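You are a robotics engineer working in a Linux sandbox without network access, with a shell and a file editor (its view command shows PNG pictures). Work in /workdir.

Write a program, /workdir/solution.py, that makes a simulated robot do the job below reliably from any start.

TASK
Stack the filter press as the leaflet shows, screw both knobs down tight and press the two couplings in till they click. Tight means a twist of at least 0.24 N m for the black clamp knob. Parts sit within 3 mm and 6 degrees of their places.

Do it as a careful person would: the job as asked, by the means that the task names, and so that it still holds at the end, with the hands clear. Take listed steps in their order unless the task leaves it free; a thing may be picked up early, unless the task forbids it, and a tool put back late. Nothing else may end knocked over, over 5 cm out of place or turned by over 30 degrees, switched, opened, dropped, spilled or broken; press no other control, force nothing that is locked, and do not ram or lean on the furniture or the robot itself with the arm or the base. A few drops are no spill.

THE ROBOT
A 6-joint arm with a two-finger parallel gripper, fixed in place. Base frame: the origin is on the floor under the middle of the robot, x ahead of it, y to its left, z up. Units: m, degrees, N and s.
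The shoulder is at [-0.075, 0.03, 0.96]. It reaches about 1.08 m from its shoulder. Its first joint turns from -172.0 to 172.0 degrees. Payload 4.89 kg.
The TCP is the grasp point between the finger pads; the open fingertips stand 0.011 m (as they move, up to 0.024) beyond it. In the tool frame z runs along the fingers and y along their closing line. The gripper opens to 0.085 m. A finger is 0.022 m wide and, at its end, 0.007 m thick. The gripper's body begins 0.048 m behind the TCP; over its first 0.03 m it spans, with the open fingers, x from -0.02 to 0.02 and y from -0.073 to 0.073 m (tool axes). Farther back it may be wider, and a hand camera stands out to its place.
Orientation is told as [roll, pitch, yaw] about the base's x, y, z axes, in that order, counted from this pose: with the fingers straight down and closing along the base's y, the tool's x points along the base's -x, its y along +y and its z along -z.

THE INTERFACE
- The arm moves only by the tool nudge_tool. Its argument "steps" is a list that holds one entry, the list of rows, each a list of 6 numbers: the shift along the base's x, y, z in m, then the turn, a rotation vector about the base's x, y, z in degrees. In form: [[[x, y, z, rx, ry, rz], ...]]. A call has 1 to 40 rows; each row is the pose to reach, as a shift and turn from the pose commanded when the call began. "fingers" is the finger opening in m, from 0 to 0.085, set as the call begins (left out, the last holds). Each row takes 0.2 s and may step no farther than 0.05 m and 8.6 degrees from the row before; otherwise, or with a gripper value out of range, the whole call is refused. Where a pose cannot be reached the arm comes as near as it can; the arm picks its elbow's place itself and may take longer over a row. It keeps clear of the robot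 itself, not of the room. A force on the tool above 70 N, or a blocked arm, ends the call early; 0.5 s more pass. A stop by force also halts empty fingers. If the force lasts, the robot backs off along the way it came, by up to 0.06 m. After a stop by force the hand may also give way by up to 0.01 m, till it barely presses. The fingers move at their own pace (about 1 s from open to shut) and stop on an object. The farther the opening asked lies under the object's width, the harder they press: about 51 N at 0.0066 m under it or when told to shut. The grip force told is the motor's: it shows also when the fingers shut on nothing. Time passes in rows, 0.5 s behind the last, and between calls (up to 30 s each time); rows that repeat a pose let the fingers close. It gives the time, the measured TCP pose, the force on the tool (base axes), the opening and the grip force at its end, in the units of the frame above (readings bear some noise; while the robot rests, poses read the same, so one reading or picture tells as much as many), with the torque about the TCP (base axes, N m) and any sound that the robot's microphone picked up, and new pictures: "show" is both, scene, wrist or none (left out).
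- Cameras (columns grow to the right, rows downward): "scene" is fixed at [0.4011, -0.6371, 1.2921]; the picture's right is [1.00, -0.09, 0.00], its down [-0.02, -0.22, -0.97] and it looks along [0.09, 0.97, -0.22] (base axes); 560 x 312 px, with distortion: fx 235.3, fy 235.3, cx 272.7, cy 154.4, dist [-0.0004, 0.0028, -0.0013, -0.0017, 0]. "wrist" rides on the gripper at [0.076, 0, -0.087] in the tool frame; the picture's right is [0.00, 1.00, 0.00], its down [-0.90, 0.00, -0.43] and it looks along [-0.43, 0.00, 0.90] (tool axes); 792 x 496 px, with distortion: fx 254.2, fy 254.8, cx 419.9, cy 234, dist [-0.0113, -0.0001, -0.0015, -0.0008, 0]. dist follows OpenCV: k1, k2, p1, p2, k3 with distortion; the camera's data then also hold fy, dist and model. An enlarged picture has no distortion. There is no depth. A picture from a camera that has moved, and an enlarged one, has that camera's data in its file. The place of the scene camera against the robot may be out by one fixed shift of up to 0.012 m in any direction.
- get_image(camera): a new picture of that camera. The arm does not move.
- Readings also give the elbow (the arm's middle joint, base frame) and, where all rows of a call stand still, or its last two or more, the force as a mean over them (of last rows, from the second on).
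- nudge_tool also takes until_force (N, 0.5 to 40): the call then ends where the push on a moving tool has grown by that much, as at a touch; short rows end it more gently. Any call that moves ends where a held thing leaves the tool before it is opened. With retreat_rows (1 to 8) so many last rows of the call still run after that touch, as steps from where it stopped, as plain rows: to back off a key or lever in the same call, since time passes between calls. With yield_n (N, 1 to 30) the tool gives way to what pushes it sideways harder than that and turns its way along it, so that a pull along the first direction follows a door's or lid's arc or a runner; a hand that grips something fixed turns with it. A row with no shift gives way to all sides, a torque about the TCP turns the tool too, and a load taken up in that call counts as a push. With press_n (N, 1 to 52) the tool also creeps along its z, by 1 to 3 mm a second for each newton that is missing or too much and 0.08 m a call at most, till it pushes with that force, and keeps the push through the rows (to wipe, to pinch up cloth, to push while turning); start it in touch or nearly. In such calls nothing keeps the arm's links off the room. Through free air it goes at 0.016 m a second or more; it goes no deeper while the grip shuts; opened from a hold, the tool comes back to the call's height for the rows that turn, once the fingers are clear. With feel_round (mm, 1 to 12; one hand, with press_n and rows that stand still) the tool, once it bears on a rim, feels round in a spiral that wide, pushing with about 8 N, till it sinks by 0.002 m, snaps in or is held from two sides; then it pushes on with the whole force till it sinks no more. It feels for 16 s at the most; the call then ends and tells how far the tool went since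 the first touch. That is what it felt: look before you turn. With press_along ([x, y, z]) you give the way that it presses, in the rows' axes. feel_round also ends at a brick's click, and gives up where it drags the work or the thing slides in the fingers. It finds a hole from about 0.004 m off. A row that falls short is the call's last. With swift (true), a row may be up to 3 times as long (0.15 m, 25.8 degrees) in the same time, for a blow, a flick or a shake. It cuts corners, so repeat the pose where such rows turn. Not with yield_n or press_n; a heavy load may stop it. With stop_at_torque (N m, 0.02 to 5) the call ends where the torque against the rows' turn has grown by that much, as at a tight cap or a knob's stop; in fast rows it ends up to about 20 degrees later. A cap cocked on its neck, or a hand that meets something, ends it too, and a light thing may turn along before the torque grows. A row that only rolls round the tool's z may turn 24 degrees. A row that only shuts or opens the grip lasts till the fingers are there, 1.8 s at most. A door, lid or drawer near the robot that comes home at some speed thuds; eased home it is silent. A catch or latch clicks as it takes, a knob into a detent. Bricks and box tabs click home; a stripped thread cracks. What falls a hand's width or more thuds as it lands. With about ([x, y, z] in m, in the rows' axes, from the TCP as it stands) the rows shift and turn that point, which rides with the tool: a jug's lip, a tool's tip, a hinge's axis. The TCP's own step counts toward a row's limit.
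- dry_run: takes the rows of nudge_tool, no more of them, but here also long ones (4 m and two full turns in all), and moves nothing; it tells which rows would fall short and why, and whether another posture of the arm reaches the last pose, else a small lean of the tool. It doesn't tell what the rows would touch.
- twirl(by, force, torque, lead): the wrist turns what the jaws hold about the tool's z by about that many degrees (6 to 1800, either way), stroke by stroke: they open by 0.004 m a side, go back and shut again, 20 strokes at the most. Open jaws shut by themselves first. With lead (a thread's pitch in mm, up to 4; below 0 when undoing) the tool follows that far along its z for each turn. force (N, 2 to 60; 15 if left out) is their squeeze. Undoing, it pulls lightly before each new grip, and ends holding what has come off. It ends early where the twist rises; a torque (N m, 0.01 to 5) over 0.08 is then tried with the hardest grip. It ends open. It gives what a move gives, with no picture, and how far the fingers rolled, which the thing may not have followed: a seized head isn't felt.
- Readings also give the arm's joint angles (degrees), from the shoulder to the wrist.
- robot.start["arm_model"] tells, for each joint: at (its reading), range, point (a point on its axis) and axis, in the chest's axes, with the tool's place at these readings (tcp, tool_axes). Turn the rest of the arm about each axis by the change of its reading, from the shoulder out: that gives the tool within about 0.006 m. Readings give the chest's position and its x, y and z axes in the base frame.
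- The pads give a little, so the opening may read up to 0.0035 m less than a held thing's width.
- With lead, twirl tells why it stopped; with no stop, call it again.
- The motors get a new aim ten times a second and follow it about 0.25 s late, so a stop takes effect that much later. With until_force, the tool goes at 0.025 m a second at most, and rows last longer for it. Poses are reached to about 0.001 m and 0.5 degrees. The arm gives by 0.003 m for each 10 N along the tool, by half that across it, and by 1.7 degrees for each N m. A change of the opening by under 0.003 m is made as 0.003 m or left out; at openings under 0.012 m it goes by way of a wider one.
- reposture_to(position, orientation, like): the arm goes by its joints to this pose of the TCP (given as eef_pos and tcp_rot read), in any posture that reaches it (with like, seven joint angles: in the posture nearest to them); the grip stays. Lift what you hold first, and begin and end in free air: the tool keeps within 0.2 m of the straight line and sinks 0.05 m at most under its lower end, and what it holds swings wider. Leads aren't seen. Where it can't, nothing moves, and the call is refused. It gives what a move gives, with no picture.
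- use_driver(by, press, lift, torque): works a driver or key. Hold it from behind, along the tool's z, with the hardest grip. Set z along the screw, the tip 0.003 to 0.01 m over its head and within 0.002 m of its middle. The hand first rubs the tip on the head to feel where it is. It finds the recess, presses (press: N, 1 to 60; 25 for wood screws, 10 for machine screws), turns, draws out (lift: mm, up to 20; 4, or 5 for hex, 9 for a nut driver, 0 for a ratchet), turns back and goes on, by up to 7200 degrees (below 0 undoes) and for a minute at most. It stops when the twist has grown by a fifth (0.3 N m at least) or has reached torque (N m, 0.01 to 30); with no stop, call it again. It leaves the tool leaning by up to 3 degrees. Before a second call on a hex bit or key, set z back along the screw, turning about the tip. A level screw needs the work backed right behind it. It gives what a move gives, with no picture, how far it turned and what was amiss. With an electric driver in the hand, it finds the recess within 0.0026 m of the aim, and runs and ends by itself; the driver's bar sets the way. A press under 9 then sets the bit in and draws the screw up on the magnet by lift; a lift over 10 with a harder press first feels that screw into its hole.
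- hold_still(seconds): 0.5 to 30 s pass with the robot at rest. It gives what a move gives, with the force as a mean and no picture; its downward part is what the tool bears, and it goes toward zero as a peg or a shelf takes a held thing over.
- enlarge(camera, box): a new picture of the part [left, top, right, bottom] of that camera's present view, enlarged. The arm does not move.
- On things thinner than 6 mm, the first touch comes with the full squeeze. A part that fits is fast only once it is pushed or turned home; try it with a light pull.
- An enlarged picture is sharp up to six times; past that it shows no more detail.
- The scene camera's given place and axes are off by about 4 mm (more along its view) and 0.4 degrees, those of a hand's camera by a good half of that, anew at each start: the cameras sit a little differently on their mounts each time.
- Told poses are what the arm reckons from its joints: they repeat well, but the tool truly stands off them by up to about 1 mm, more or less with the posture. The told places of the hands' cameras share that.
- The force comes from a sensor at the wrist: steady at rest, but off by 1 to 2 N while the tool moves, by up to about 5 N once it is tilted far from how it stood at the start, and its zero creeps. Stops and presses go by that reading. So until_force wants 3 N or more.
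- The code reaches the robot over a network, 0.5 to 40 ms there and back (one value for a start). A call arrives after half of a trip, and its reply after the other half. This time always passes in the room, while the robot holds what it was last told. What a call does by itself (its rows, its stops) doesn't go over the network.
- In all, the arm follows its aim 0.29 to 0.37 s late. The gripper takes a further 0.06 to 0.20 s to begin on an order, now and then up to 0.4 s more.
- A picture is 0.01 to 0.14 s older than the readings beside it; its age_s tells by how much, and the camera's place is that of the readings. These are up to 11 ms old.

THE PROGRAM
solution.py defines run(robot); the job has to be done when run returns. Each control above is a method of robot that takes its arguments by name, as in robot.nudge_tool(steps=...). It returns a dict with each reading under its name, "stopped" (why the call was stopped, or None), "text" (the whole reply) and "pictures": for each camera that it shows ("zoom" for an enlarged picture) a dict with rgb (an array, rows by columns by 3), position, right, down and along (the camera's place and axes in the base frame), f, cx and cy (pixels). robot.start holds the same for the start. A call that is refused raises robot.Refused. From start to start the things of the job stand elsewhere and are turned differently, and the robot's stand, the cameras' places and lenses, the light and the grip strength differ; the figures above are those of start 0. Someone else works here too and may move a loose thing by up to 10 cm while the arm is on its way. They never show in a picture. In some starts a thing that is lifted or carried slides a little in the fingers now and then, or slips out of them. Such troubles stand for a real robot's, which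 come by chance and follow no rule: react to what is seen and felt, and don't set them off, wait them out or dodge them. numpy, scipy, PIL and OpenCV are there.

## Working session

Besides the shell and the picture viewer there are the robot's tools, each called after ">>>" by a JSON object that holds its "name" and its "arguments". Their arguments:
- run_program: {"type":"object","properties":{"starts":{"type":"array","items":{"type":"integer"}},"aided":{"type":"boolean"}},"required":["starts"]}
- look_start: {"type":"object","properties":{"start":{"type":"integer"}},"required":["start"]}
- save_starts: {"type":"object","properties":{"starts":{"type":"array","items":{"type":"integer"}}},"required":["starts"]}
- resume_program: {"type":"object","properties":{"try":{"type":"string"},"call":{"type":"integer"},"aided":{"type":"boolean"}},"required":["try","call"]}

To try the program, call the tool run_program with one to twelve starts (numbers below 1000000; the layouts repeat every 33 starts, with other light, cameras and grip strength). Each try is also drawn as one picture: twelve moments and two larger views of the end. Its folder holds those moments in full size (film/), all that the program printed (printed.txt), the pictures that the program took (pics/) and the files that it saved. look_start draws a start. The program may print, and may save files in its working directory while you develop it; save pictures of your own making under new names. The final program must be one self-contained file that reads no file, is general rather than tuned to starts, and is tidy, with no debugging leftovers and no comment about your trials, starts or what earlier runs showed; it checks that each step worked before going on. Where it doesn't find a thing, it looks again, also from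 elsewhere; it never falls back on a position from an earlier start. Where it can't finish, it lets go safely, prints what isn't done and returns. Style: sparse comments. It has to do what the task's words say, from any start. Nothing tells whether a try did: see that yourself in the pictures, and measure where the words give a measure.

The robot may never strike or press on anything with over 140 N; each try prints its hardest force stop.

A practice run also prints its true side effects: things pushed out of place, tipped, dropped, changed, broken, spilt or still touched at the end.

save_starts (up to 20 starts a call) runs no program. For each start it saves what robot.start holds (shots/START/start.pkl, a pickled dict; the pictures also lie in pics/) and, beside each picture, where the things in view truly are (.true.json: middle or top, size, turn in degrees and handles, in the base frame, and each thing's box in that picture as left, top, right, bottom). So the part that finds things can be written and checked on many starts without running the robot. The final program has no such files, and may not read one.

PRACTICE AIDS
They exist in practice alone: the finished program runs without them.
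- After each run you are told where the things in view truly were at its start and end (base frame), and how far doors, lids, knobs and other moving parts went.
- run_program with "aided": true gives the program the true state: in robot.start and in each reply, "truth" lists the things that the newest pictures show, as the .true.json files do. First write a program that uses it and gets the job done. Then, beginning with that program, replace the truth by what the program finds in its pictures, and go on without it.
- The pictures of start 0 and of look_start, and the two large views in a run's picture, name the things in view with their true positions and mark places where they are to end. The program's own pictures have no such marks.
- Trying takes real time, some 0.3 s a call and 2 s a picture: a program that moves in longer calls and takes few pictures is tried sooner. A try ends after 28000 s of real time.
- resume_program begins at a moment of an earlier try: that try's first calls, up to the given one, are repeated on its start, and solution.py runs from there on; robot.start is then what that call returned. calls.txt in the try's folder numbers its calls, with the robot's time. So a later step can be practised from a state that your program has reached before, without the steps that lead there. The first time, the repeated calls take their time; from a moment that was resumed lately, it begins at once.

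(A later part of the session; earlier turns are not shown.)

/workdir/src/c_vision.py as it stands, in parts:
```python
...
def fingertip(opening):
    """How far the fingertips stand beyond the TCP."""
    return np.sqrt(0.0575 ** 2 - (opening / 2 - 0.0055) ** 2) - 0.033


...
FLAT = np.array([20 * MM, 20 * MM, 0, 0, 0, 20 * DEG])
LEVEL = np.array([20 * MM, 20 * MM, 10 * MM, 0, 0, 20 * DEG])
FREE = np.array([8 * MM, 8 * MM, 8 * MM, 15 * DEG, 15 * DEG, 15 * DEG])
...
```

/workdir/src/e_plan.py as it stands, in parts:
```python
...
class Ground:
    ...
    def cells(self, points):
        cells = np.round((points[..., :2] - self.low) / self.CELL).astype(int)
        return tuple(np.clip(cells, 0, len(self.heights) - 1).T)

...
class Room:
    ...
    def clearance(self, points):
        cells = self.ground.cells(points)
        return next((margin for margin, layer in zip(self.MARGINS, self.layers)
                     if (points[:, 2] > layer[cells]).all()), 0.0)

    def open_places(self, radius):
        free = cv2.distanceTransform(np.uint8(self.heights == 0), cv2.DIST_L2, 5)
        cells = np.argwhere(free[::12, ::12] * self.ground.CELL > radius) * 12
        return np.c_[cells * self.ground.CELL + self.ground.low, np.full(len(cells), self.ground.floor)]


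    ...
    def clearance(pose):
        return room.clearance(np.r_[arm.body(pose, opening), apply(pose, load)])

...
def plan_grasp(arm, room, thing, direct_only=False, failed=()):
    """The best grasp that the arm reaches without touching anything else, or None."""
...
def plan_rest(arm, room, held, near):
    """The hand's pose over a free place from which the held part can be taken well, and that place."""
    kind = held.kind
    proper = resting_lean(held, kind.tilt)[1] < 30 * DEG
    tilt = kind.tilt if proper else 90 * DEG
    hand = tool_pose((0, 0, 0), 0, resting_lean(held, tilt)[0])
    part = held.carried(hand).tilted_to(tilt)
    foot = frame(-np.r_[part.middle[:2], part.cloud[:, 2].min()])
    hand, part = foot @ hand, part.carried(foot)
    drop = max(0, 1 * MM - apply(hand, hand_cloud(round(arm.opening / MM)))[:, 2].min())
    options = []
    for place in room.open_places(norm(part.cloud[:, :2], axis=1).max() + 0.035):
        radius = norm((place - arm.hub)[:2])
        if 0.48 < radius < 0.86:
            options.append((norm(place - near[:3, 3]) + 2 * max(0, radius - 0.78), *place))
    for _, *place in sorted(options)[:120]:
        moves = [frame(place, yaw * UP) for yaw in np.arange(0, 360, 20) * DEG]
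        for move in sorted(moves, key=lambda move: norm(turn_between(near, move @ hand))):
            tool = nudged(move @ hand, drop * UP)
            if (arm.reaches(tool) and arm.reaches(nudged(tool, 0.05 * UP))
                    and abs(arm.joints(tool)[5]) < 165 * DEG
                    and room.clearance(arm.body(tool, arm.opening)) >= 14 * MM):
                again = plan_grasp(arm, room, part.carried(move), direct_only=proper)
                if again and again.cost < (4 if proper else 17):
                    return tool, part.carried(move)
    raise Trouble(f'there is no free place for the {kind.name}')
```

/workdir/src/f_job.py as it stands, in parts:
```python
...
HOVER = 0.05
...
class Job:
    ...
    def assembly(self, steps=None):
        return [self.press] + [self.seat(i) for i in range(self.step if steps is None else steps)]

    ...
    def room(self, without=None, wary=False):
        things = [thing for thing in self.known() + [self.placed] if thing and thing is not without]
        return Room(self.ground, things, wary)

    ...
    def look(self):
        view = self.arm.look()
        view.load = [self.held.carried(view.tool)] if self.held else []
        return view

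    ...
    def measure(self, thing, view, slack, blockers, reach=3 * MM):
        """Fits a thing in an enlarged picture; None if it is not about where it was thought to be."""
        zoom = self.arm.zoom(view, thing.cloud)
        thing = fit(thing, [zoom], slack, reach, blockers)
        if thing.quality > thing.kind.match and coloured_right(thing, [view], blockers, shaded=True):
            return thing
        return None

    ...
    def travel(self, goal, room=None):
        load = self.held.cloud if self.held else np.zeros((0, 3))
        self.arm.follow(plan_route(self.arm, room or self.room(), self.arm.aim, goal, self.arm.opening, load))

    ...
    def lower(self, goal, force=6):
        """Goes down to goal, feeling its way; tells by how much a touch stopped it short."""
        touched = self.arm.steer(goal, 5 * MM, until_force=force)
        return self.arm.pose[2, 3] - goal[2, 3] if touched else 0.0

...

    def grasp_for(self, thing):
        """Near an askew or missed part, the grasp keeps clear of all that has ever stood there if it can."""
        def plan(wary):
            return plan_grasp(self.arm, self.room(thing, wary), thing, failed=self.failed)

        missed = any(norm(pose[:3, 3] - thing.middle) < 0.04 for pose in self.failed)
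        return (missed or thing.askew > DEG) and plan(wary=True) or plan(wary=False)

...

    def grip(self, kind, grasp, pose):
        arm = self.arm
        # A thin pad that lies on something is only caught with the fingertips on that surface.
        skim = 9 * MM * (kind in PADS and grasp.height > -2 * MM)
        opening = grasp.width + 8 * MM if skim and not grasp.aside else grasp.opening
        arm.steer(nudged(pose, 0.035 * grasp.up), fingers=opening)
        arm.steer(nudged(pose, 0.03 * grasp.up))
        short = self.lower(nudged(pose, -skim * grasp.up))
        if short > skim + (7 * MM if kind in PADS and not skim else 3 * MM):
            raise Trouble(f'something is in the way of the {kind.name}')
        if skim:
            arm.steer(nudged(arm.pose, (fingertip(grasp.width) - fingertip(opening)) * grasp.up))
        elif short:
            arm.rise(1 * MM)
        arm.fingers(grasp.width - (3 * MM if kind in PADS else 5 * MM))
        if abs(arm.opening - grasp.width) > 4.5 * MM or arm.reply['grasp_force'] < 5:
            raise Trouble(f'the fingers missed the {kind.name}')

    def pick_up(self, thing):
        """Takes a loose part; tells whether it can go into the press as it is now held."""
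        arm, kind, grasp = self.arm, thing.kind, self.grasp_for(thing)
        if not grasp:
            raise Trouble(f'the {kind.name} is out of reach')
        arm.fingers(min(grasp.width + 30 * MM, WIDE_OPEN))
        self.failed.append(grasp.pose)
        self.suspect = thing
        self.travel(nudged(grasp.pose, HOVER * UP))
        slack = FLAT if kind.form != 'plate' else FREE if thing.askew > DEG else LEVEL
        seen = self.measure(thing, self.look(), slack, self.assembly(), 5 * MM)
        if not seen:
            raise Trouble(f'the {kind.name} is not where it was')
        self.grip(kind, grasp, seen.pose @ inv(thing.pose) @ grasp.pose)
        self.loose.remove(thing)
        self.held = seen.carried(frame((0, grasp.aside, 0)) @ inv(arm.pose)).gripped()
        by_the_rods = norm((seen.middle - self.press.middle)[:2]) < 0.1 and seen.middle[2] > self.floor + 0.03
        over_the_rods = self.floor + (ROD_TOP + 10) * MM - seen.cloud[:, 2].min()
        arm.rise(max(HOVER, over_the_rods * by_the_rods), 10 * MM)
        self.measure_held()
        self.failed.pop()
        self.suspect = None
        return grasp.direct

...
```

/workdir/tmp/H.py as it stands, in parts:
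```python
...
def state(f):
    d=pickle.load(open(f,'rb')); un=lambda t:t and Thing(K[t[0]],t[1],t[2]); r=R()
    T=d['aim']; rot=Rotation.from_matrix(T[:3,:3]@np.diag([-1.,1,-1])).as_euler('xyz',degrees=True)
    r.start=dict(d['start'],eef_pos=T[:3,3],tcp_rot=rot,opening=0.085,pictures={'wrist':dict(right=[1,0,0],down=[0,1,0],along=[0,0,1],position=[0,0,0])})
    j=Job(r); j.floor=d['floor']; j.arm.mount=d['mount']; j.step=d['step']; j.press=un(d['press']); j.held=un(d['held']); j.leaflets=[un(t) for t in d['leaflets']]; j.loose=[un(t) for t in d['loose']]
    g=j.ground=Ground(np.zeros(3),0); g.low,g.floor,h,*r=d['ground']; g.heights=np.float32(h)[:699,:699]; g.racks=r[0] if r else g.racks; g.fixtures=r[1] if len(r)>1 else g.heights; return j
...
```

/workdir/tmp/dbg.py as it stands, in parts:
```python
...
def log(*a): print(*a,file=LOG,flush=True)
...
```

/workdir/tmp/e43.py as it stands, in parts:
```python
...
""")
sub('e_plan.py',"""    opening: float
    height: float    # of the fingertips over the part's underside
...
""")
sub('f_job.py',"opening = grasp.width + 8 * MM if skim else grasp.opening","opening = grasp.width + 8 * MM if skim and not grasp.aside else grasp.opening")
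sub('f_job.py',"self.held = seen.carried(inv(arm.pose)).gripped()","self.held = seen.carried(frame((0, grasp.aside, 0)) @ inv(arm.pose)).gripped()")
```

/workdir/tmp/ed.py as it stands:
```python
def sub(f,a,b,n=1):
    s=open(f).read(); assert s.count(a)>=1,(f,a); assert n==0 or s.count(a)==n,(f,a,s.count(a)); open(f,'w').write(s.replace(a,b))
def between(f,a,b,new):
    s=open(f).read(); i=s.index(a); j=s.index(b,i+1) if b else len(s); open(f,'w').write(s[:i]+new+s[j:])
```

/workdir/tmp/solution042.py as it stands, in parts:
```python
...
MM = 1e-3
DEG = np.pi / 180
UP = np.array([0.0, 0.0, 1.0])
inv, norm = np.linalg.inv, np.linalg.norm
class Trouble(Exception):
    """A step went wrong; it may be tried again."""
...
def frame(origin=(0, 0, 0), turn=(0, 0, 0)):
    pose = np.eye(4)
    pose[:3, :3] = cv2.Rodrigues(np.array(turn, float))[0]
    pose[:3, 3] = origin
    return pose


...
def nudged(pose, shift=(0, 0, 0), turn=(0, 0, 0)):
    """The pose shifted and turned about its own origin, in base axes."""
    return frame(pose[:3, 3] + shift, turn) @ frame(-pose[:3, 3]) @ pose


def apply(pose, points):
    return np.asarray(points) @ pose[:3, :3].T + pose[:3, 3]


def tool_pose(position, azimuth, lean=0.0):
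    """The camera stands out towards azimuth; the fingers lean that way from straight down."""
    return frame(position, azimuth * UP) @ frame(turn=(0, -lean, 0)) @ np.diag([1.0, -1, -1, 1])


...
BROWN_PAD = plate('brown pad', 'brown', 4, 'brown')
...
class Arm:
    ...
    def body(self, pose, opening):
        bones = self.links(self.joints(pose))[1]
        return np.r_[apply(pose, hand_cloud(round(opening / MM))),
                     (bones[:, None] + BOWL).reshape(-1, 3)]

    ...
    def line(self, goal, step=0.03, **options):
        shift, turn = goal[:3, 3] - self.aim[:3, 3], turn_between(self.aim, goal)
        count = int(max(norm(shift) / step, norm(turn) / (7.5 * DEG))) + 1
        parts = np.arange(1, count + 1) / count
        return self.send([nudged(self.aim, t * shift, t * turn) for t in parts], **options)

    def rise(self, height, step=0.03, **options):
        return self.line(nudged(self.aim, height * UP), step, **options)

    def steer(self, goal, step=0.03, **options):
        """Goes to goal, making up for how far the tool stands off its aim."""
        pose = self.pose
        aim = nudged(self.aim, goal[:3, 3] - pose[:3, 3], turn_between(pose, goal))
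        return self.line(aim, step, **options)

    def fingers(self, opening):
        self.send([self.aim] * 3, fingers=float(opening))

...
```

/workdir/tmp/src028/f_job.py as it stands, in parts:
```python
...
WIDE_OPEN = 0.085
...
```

```bash
cd /workdir/src && cat > ../tmp/e44.py <<'EOF'
from ed import *
sub('e_plan.py',"""    raise Trouble(f'there is no free place for the {kind.name}')
""","""    raise Trouble(f'there is no free place for the {kind.name}')


def plan_drag(arm, room, thing):
    \"\"\"The shut hand's pose on top of a part, and the shift that draws it onto open bench.\"\"\"
    cloud, middle, ground = thing.cloud, thing.middle, room.ground
    top = cloud[cloud[:, 2] > cloud[:, 2].max() - 2 * MM].mean(0)
    spot = top + (middle - top) * [0.4, 0.4, 0]

    def effort(shift):
        passed = (cloud[::3] + np.linspace(0, shift, 10)[:, None]).reshape(-1, 3)
        climb = np.maximum(0, room.heights[ground.cells(passed)] + ground.floor - passed[:, 2])
        return norm(shift) + 80 * climb.mean() + 2 * max(0, norm((middle + shift - arm.hub)[:2]) - 0.9)

    shifts = (room.open_places(norm(cloud - middle, axis=1).max() + 0.01) - middle) * [1, 1, 0]
    shifts = sorted((shift for shift in shifts if 0.05 < norm(shift) < 0.25), key=effort)[:10]
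    for margin, shift, lean, turn in product((8 * MM, 2 * MM), shifts, (0, 15, 30, 45), range(0, 360, 30)):
        pose = tool_pose(spot, turn * DEG, lean * DEG) @ frame((0, 0, -fingertip(0)))
        way = [nudged(pose, move + 12 * MM * UP) for move in np.linspace(0, shift, 8)]
        if (all(map(arm.reaches, way + [pose, nudged(pose, 0.05 * UP)]))
                and all(room.clearance(arm.body(passed, 0)) >= margin for passed in way)):
            return pose, shift
    raise Trouble(f'the {thing.kind.name} is out of reach')
""")
between('f_job.py',"    def grasp_for(self, thing):","    def grip(self","""    def misses(self, thing):
        return sum(norm((pose[:3, 3] - thing.middle)[:2]) < 0.04 for pose in self.failed)

    def grasp_for(self, thing):
        \"\"\"Near an askew or missed part, the grasp keeps clear of all that has ever stood there if it can.\"\"\"
        def plan(wary):
            return plan_grasp(self.arm, self.room(thing, wary), thing, failed=self.failed)

        return (self.misses(thing) or thing.askew > DEG) and plan(wary=True) or plan(wary=False)

    def choose(self, kind):
        things = [thing for thing in self.loose if thing.kind is kind]
        if not things:
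            raise Trouble(f'no {kind.name} is in sight')
        return min(things, key=lambda thing: getattr(self.grasp_for(thing), 'cost', np.inf))

    def approach(self, thing, pose):
        \"\"\"Goes to hover over pose and measures the part anew from there.\"\"\"
        self.failed.append(pose)
        self.suspect = thing
        self.travel(nudged(pose, HOVER * UP))
        slack = FLAT if thing.kind.form != 'plate' else FREE if thing.askew > DEG else LEVEL
        seen = self.measure(thing, self.look(), slack, self.assembly(), 5 * MM)
        if not seen:
            raise Trouble(f'the {thing.kind.name} is not where it was')
        return seen

    def drag_clear(self, thing):
        \"\"\"Draws a part onto open bench under the shut fingers; stops if it jams.\"\"\"
        arm = self.arm
        pose, shift = plan_drag(arm, self.room(thing, wary=True), thing)
        arm.fingers(0)
        pose = nudged(pose, self.approach(thing, pose).middle - thing.middle)
        arm.steer(nudged(pose, 0.015 * UP))
        unloaded, strokes = arm.force, int(norm(shift) / 0.015) + 1
        if self.lower(nudged(pose, -0.025 * UP), force=3):
            for _ in range(strokes):
                arm.line(nudged(arm.aim, shift / strokes), 2.5 * MM, press_n=4, press_along=[0, 0, -1])
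                if norm((arm.force - unloaded)[:2]) > 10:
                    break
        arm.rise(HOVER)

""")
between('f_job.py',"        if not grasp:\n            raise Trouble(f'the {kind.name} is out of reach')","        self.grip(kind, grasp","""        if not grasp or self.misses(thing) % 3 == 2:
            self.drag_clear(thing)
            raise Trouble(f'the {kind.name} could not be taken where it lay')
        arm.fingers(min(grasp.width + 30 * MM, WIDE_OPEN))
        seen = self.approach(thing, grasp.pose)
""")
EOF
PYTHONPATH=../tmp python3 ../tmp/e44.py; cd ../tmp; cat >> dbg.py <<'EOF'
_plan_drag=plan_drag
def plan_drag(arm,room,t):
    t0=time.process_time(); p,s=_plan_drag(arm,room,t); log(f'   DRAG {t.kind.name} askew {t.askew/DEG:.0f} at {t.middle*1e3} spot {(apply(p,(0,0,fingertip(0)))-t.middle)*1e3} shift {s*1e3} lean {np.degrees(np.arccos(-p[2,2])):.0f} cpu {time.process_time()-t0:.1f}'); return p,s
_send=Arm.send
def send(arm,poses,**o):
    r=_send(arm,poses,**o)
    if o.get('press_n')==4: log(f'      drag p={arm.pose[:3,3]*1e3} F={arm.force}')
    return r
Arm.send=send
EOF
cat > t78.py <<'EOF'
from Y import *
j=state('/workdir/runs/043_start27/state0472.pkl'); t=[t for t in j.loose if t.kind is BROWN_PAD][0]
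t0=time.time(); room=j.room(t,True); p,s=plan_drag(j.arm,room,t); print(time.time()-t0,p,s@j.press.pose[:3,:3],apply(inv(j.press.pose),[t.middle,apply(p,(0,0,fingertip(0)))]))
EOF
python3 t78.py
```

```text
Traceback (most recent call last):
  File "/workdir/tmp/t78.py", line 3, in <module>
    t0=time.time(); room=j.room(t,True); p,s=plan_drag(j.arm,room,t); print(time.time()-t0,p,s@j.press.pose[:3,:3],apply(inv(j.press.pose),[t.middle,apply(p,(0,0,fingertip(0)))]))
                                             ~~~~~~~~~^^^^^^^^^^^^^^
  File "SRC", line 1101, in plan_drag
S.Trouble: the brown pad is out of reach
```

```bash
cd /workdir && ls && cat build.sh && wc -l src/*.py && cat tmp/t78.py && tail -80 src/e_plan.py
```

```text
build.sh
ib.sh
lib0.py
pics
rb.sh
runs
shots
solution.py
src
start0
tmp
#!/bin/bash
# build.sh [extra file appended for practice]
cd /workdir; cat src/*.py $1 > solution.py; python3 -c "import ast;ast.parse(open('solution.py').read())"
  127 src/a_geometry.py
  179 src/b_parts.py
  313 src/c_vision.py
  183 src/d_arm.py
  301 src/e_plan.py
  592 src/f_job.py
 1695 total
from Y import *
j=state('/workdir/runs/043_start27/state0472.pkl'); t=[t for t in j.loose if t.kind is BROWN_PAD][0]
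t0=time.time(); room=j.room(t,True); p,s=plan_drag(j.arm,room,t); print(time.time()-t0,p,s@j.press.pose[:3,:3],apply(inv(j.press.pose),[t.middle,apply(p,(0,0,fingertip(0)))]))
        back = tip - 11 * MM * min(1, abs(np.tan(lean)))
        position = point - back * np.sin(lean) * heading(azimuth)
        position[2] = underside + height + tip * np.cos(lean) + 11 * MM * abs(np.sin(lean))
        pose = tilt @ tool_pose(position, azimuth, lean)
        if arm.reaches(pose) and arm.reaches(nudged(pose, 0.05 * UP)):
            left_askew = resting_lean(thing.carried(inv(pose)), kind.tilt)[1]
            cost += 8 * (left_askew > max(9 * DEG, thing.askew - 83 * DEG))
            _, _, elbow, _, _, roll = arm.joints(pose)
            cost += abs(lean) / (15 * DEG) + abs(roll) / 8 + max(0, 25 * DEG - elbow) * 5
            cost += 3 * (lean < -31 * DEG)
            cost += 8 * sum(norm(other[:3, 3] - pose[:3, 3]) < 8 * MM
                            and norm(turn_between(other, pose)) < 12 * DEG for other in failed)
            for gap, aside, extra in FINGER_GAPS:
                straight = direct and not aside
                if straight or not direct_only:
                    options.append(Grasp(pose @ frame((0, aside, 0)), tilt[:3, 2], width,
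                                         min(width + gap, WIDE_OPEN), aside, height, straight,
                                         cost + extra + 12 * (not straight)))
    best = None
    for grasp in sorted(options, key=lambda grasp: grasp.cost):
        if best and best.cost <= grasp.cost:
            break
        clearance = room.clearance(arm.body(grasp.pose, grasp.opening))
        if clearance:
            grasp.cost += 0.03 / clearance - 2
            if best is None or grasp.cost < best.cost:
                best = grasp
    return best


def plan_rest(arm, room, held, near):
    """The hand's pose over a free place from which the held part can be taken well, and that place."""
    kind = held.kind
    proper = resting_lean(held, kind.tilt)[1] < 30 * DEG
    tilt = kind.tilt if proper else 90 * DEG
    hand = tool_pose((0, 0, 0), 0, resting_lean(held, tilt)[0])
    part = held.carried(hand).tilted_to(tilt)
    foot = frame(-np.r_[part.middle[:2], part.cloud[:, 2].min()])
    hand, part = foot @ hand, part.carried(foot)
    drop = max(0, 1 * MM - apply(hand, hand_cloud(round(arm.opening / MM)))[:, 2].min())
    options = []
    for place in room.open_places(norm(part.cloud[:, :2], axis=1).max() + 0.035):
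        radius = norm((place - arm.hub)[:2])
        if 0.48 < radius < 0.86:
            options.append((norm(place - near[:3, 3]) + 2 * max(0, radius - 0.78), *place))
    for _, *place in sorted(options)[:120]:
        moves = [frame(place, yaw * UP) for yaw in np.arange(0, 360, 20) * DEG]
        for move in sorted(moves, key=lambda move: norm(turn_between(near, move @ hand))):
            tool = nudged(move @ hand, drop * UP)
            if (arm.reaches(tool) and arm.reaches(nudged(tool, 0.05 * UP))
                    and abs(arm.joints(tool)[5]) < 165 * DEG
                    and room.clearance(arm.body(tool, arm.opening)) >= 14 * MM):
                again = plan_grasp(arm, room, part.carried(move), direct_only=proper)
                if again and again.cost < (4 if proper else 17):
                    return tool, part.carried(move)
    raise Trouble(f'there is no free place for the {kind.name}')


def plan_drag(arm, room, thing):
    """The shut hand's pose on top of a part, and the shift that draws it onto open bench."""
    cloud, middle, ground = thing.cloud, thing.middle, room.ground
    top = cloud[cloud[:, 2] > cloud[:, 2].max() - 2 * MM].mean(0)
    spot = top + (middle - top) * [0.4, 0.4, 0]

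    def effort(shift):
        passed = (cloud[::3] + np.linspace(0, shift, 10)[:, None]).reshape(-1, 3)
        climb = np.maximum(0, room.heights[ground.cells(passed)] + ground.floor - passed[:, 2])
        return norm(shift) + 80 * climb.mean() + 2 * max(0, norm((middle + shift - arm.hub)[:2]) - 0.9)

    shifts = (room.open_places(norm(cloud - middle, axis=1).max() + 0.01) - middle) * [1, 1, 0]
    shifts = sorted((shift for shift in shifts if 0.05 < norm(shift) < 0.25), key=effort)[:10]
    for margin, shift, lean, turn in product((8 * MM, 2 * MM), shifts, (0, 15, 30, 45), range(0, 360, 30)):
        pose = tool_pose(spot, turn * DEG, lean * DEG) @ frame((0, 0, -fingertip(0)))
        way = [nudged(pose, move + 12 * MM * UP) for move in np.linspace(0, shift, 8)]
        if (all(map(arm.reaches, way + [pose, nudged(pose, 0.05 * UP)]))
                and all(room.clearance(arm.body(passed, 0)) >= margin for passed in way)):
            return pose, shift
    raise Trouble(f'the {thing.kind.name} is out of reach')
```

```bash
cd /workdir && cat src/e_plan.py | head -225
```

```text
# ---------------------------------------------------------------- room to move

class Ground:
    """A height map of all that stands on the bench and is not a known thing."""
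    CELL = 2 * MM

    def __init__(self, centre, floor):
        self.low, self.floor = centre[:2] - 0.7, floor
        self.heights = np.zeros((699, 699), np.float32)
        self.racks = np.zeros(self.heights.shape, bool)
        self.fixtures = None   # the first map, which shows what a fallen part may hide later

    def fence(self, views, hub):
        """Takes all that lies beyond the robot and the bench top in view for a wall."""
        grid = level_grid(self.low, self.low + 1.4, self.floor, 5 * self.CELL)
        bench = np.any([view.sees(grid) & view.is_colour('bench', grid) for view in views], 0)
        bench = ndimage.binary_opening(bench, iterations=2)
        self.heights[:] = 1
        self.fill(self.heights, np.r_[grid[bench][:, :2], circle(0.3, *hub[:2])], 0.03)
        return self

    def carve(self, views, things, hub):
        """A point is free if the bench top shows behind it in some view."""
        coarse = level_grid(self.low + 2 * MM, self.low + 1.398, self.floor, 3 * self.CELL)
        heights = np.full(coarse.shape[:2], 0.45, np.float32)
        for height in np.arange(0, 0.16, 0.012):
            for view in views:
                open_ = heights > height
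                points = coarse[open_] + height * UP
                free = view.sees(points) & view.is_colour('bench', points)
                heights[open_] = np.where(free, height, heights[open_])
        heights = np.minimum(heights, np.maximum(0.02, 2 * norm((coarse - hub)[..., :2], axis=-1) - 0.9))
        self.heights = np.kron(cv2.medianBlur(np.float32(heights), 3), np.ones((3, 3), np.float32))
        for thing in things:
            cloud = thing.cloud
            margin = 14 * MM + min(cloud[:, 2].max() - self.floor, 20 * MM)
            near = np.zeros(self.heights.shape, np.uint8)
            self.fill(near, cloud, 1)
            near = cv2.dilate(near, self.disc(margin)) > 0
            if thing.kind in PADS and cloud[:, 2].min() - self.floor > 6 * MM:
                self.racks |= near & (self.heights > 0)
            self.heights[near] = 0
        self.heights[self.racks] = 0.1 * MM
        if self.fixtures is None:
            self.fixtures = np.where(self.racks, np.float32(RACK_TOP * MM), self.heights)

    def cells(self, points):
        cells = np.round((points[..., :2] - self.low) / self.CELL).astype(int)
        return tuple(np.clip(cells, 0, len(self.heights) - 1).T)

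    def disc(self, radius):
        return cv2.getStructuringElement(cv2.MORPH_ELLIPSE, (2 * round(radius / self.CELL) + 1,) * 2)

    def fill(self, image, points, value):
        corners = hull(16 * (points[:, 1::-1] - self.low[::-1]) / self.CELL)
        cv2.fillConvexPoly(image, np.int32(np.round(corners)), value, shift=4)


class Room:
    """The ground with known things on it, widened by several margins."""
    MARGINS = (14 * MM, 8 * MM, 4 * MM, 2 * MM, 0.9 * MM)

    def __init__(self, ground, things, wary=False):
        self.ground, self.heights = ground, np.maximum(ground.heights, ground.fixtures if wary else 0)
        for thing in things:
            axis = thing.pose[:3, 2]
            for corners, bottom, top in thing.kind.solid.prisms:
                points = apply(thing.pose, np.r_[spots(corners / MM, bottom / MM),
                                                 spots(corners / MM, top / MM)])
                inside = np.zeros(self.heights.shape, np.uint8)
                ground.fill(inside, points, 1)
                cells = np.nonzero(inside)
                height = np.full(len(cells[0]), points[:, 2].max())
                if axis[2] > 0.2:
                    offsets = np.c_[cells] * ground.CELL + ground.low - points[-1, :2]
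                    height = np.minimum(height, points[-1, 2] - offsets @ axis[:2] / axis[2])
                self.heights[cells] = np.maximum(self.heights[cells], height - ground.floor)
        self.layers = [ground.floor - 3 * MM
                       + cv2.dilate(self.heights + (self.heights > 0) * np.float32(3 * MM + margin / 2),
                                    ground.disc(margin)) for margin in self.MARGINS]

    def clearance(self, points):
        cells = self.ground.cells(points)
        return next((margin for margin, layer in zip(self.MARGINS, self.layers)
                     if (points[:, 2] > layer[cells]).all()), 0.0)

    def open_places(self, radius):
        free = cv2.distanceTransform(np.uint8(self.heights == 0), cv2.DIST_L2, 5)
        cells = np.argwhere(free[::12, ::12] * self.ground.CELL > radius) * 12
        return np.c_[cells * self.ground.CELL + self.ground.low, np.full(len(cells), self.ground.floor)]


def lifted(arm, pose, level):
    """The way from a pose up to a level: straight up as far as that goes, then drawing in."""
    way = [pose]
    while way[0][2, 3] < level - 1 * MM:
        higher = nudged(way[0], min(0.02, level - way[0][2, 3]) * UP)
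        if not arm.reaches(higher):
            break
        way[0] = higher
    outward = heading(bearing(pose[:3, 3] - arm.hub))
    outward *= np.sign(0.7 - norm((pose[:3, 3] - arm.hub)[:2]))
    for shift in np.arange(0.02, 0.2, 0.02) if way[0][2, 3] < level - 1 * MM else ():
        drawn_in = nudged(pose, (level - pose[2, 3]) * UP + shift * outward)
        if arm.reaches(drawn_in):
            return way + [drawn_in]
    return way


def plan_route(arm, room, start, goal, opening, load):
    """The lowest clear way across, from straight above start to straight above goal."""
    def clearance(pose):
        return room.clearance(np.r_[arm.body(pose, opening), apply(pose, load)])

    def clear(stations, margin):
        return all(clearance(pose) >= margin for a, b in zip(stations, stations[1:])
                   for pose in arm.sweep(a, b, 0.008))

    lowest = max(start[2, 3], goal[2, 3])
    levels = np.r_[lowest, np.arange(lowest + 0.03, room.ground.floor + 0.42, 0.03)]
    for margin, level in product(Room.MARGINS, levels):
        up, down = lifted(arm, start, level), lifted(arm, goal, level)[::-1]
        if (clear([up[-1], down[0]], margin) and clear(up, min(margin, clearance(start)))
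                and clear(down, min(margin, clearance(goal)))):
            return up + down + [goal]
    raise Trouble('there is no clear way for the arm')


# ---------------------------------------------------------------- grasps

LEANS = np.arange(-37.5, 53, 3.75) * DEG
# The opening's excess over the part's width, the hand's shift to one side, and what that costs.
FINGER_GAPS = [(16 * MM, 0, 0), (8 * MM, 0, 2), (16 * MM, -5 * MM, 7), (16 * MM, 5 * MM, 7)]


@dataclass
class Grasp:
    pose: np.ndarray
    up: np.ndarray   # the side from which the hand comes
    width: float
    opening: float
    aside: float     # how far the closing fingers push the part along tool y
    height: float    # of the fingertips over the part's underside
    direct: bool     # the part can go into the press as it is then held
    cost: float


def plate_holds(thing, lift):
    """Ways to take a plate: point, azimuth, width, fingertip height, range of direct leans, cost."""
    kind, middle = thing.kind, thing.middle
    shallow = 0.0 if kind in PADS else 1.5 * MM
    deep = np.clip(1.5 * MM - lift, -9 * MM, shallow)
    direct = (0, 15 * DEG if kind in PADS else 0)
    for height in np.linspace(deep, shallow, 1 + int((shallow - deep) / (4 * MM))):
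        cost = 700 * (height - deep)
        for axis in bearing(thing.pose[:3, 0]) + np.array([0, np.pi]):
            yield middle, axis, kind.width, height, direct, cost
            for side in (-1, 1):
                across = axis + side * 31.2 * DEG
                for shift in (0, -5 * MM, 5 * MM):
                    point = middle + shift * heading(across)
                    yield point, across, 68.6 * MM, height, None, cost + 2.5 + 100 * abs(shift)
                if kind is YELLOW:
                    end = middle + 38 * MM * heading(axis)
                    yield end, axis + side * 90 * DEG, 36 * MM, height, None, cost + 5


def round_holds(thing):
    """The same for a sleeve, knob or coupling."""
    kind, middle, proper = thing.kind, thing.middle, thing.askew < 10 * DEG
    slant, axis = np.arccos(min(1, abs(thing.pose[2, 2]))), bearing(thing.pose[:3, 2])
    if slant > 10 * DEG:
        if proper:
            waist = apply(thing.pose, 0.54 * kind.height * UP)
            yield waist, axis + np.pi, kind.width, 1.5 * MM, (45 * DEG, 45 * DEG), 0
        heights = (1.5 * MM, 8 * MM) if kind is KNOB else (1.5 * MM,)
        for azimuth, shift, height in product((axis, axis + np.pi), (0, -6 * MM, 6 * MM), heights):
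            point = middle + shift * heading(axis)
            yield point, azimuth, kind.width, height, None, 300 * (abs(shift) + height)
    if slant > 70 * DEG:
        for azimuth, shift in product((axis - 90 * DEG, axis + 90 * DEG), (0, -6 * MM, 6 * MM)):
            point = middle + shift * heading(azimuth)
            yield point, azimuth, kind.height, 1.5 * MM, None, 4 + 300 * abs(shift)
    if slant >= 20 * DEG:
        for azimuth, shift in product(axis + np.arange(7.5, 360, 15) * DEG, (0, -6 * MM)):
            along, across = heading(azimuth), heading(azimuth + 90 * DEG)
            offsets = thing.cloud - middle - shift * along
            reach = offsets[np.abs(offsets @ along) < 11 * MM] @ across
            point = middle + shift * along + (reach.max() + reach.min()) / 2 * across
            yield point, azimuth, np.ptp(reach), 3 * MM, None, 14 - 300 * shift
    else:
        height = 0.36 * kind.height if thing.pose[2, 2] > 0 else 1.5 * MM
        for i in range(24):
            on_a_point = kind is KNOB and i % 2 == 0
            azimuth, cost = bearing(thing.pose[:3, 0]) + i * 15 * DEG, 4 * on_a_point + slant / (5 * DEG)
            yield middle, azimuth, kind.width, height, (0, 0) if proper else None, cost
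            yield middle, azimuth, kind.width, height + 5 * MM, None, cost + 5
            for shift in (-7 * MM, 7 * MM):
                yield middle + shift * heading(azimuth), azimuth, kind.width, height, None, cost + 4


def resting_lean(held, tilt):
    """The hand's lean that brings a held part nearest to a tilt, and by how much it falls short."""
    leans = np.arange(LEANS[0], LEANS[-1] + 3 * DEG, 0.5 * DEG)
    upward = held.pose[0, 2] * np.sin(leans) - held.pose[2, 2] * np.cos(leans)
    errors = np.abs(np.arccos(np.clip(upward, -1, 1)) - tilt)
    best = np.argmin(errors + 0.02 * np.abs(leans))
    return leans[best], errors[best]


def plan_grasp(arm, room, thing, direct_only=False, failed=()):
    """The best grasp that the arm reaches without touching anything else, or None."""
    kind, options = thing.kind, []
    level = thing.tilted_to(0) if kind.form == 'plate' else thing
    tilt, underside = thing.pose @ inv(level.pose), level.cloud[:, 2].min()
    holds = plate_holds(level, underside - room.ground.floor) if kind.form == 'plate' else round_holds(level)
    for (point, azimuth, width, height, leans, cost), lean in product(holds, LEANS):
        direct = leans is not None and leans[0] - DEG < lean < leans[1] + DEG
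        if direct_only and not direct:
            continue
        tip = fingertip(width)
        back = tip - 11 * MM * min(1, abs(np.tan(lean)))
        position = point - back * np.sin(lean) * heading(azimuth)
        position[2] = underside + height + tip * np.cos(lean) + 11 * MM * abs(np.sin(lean))
        pose = tilt @ tool_pose(position, azimuth, lean)
```

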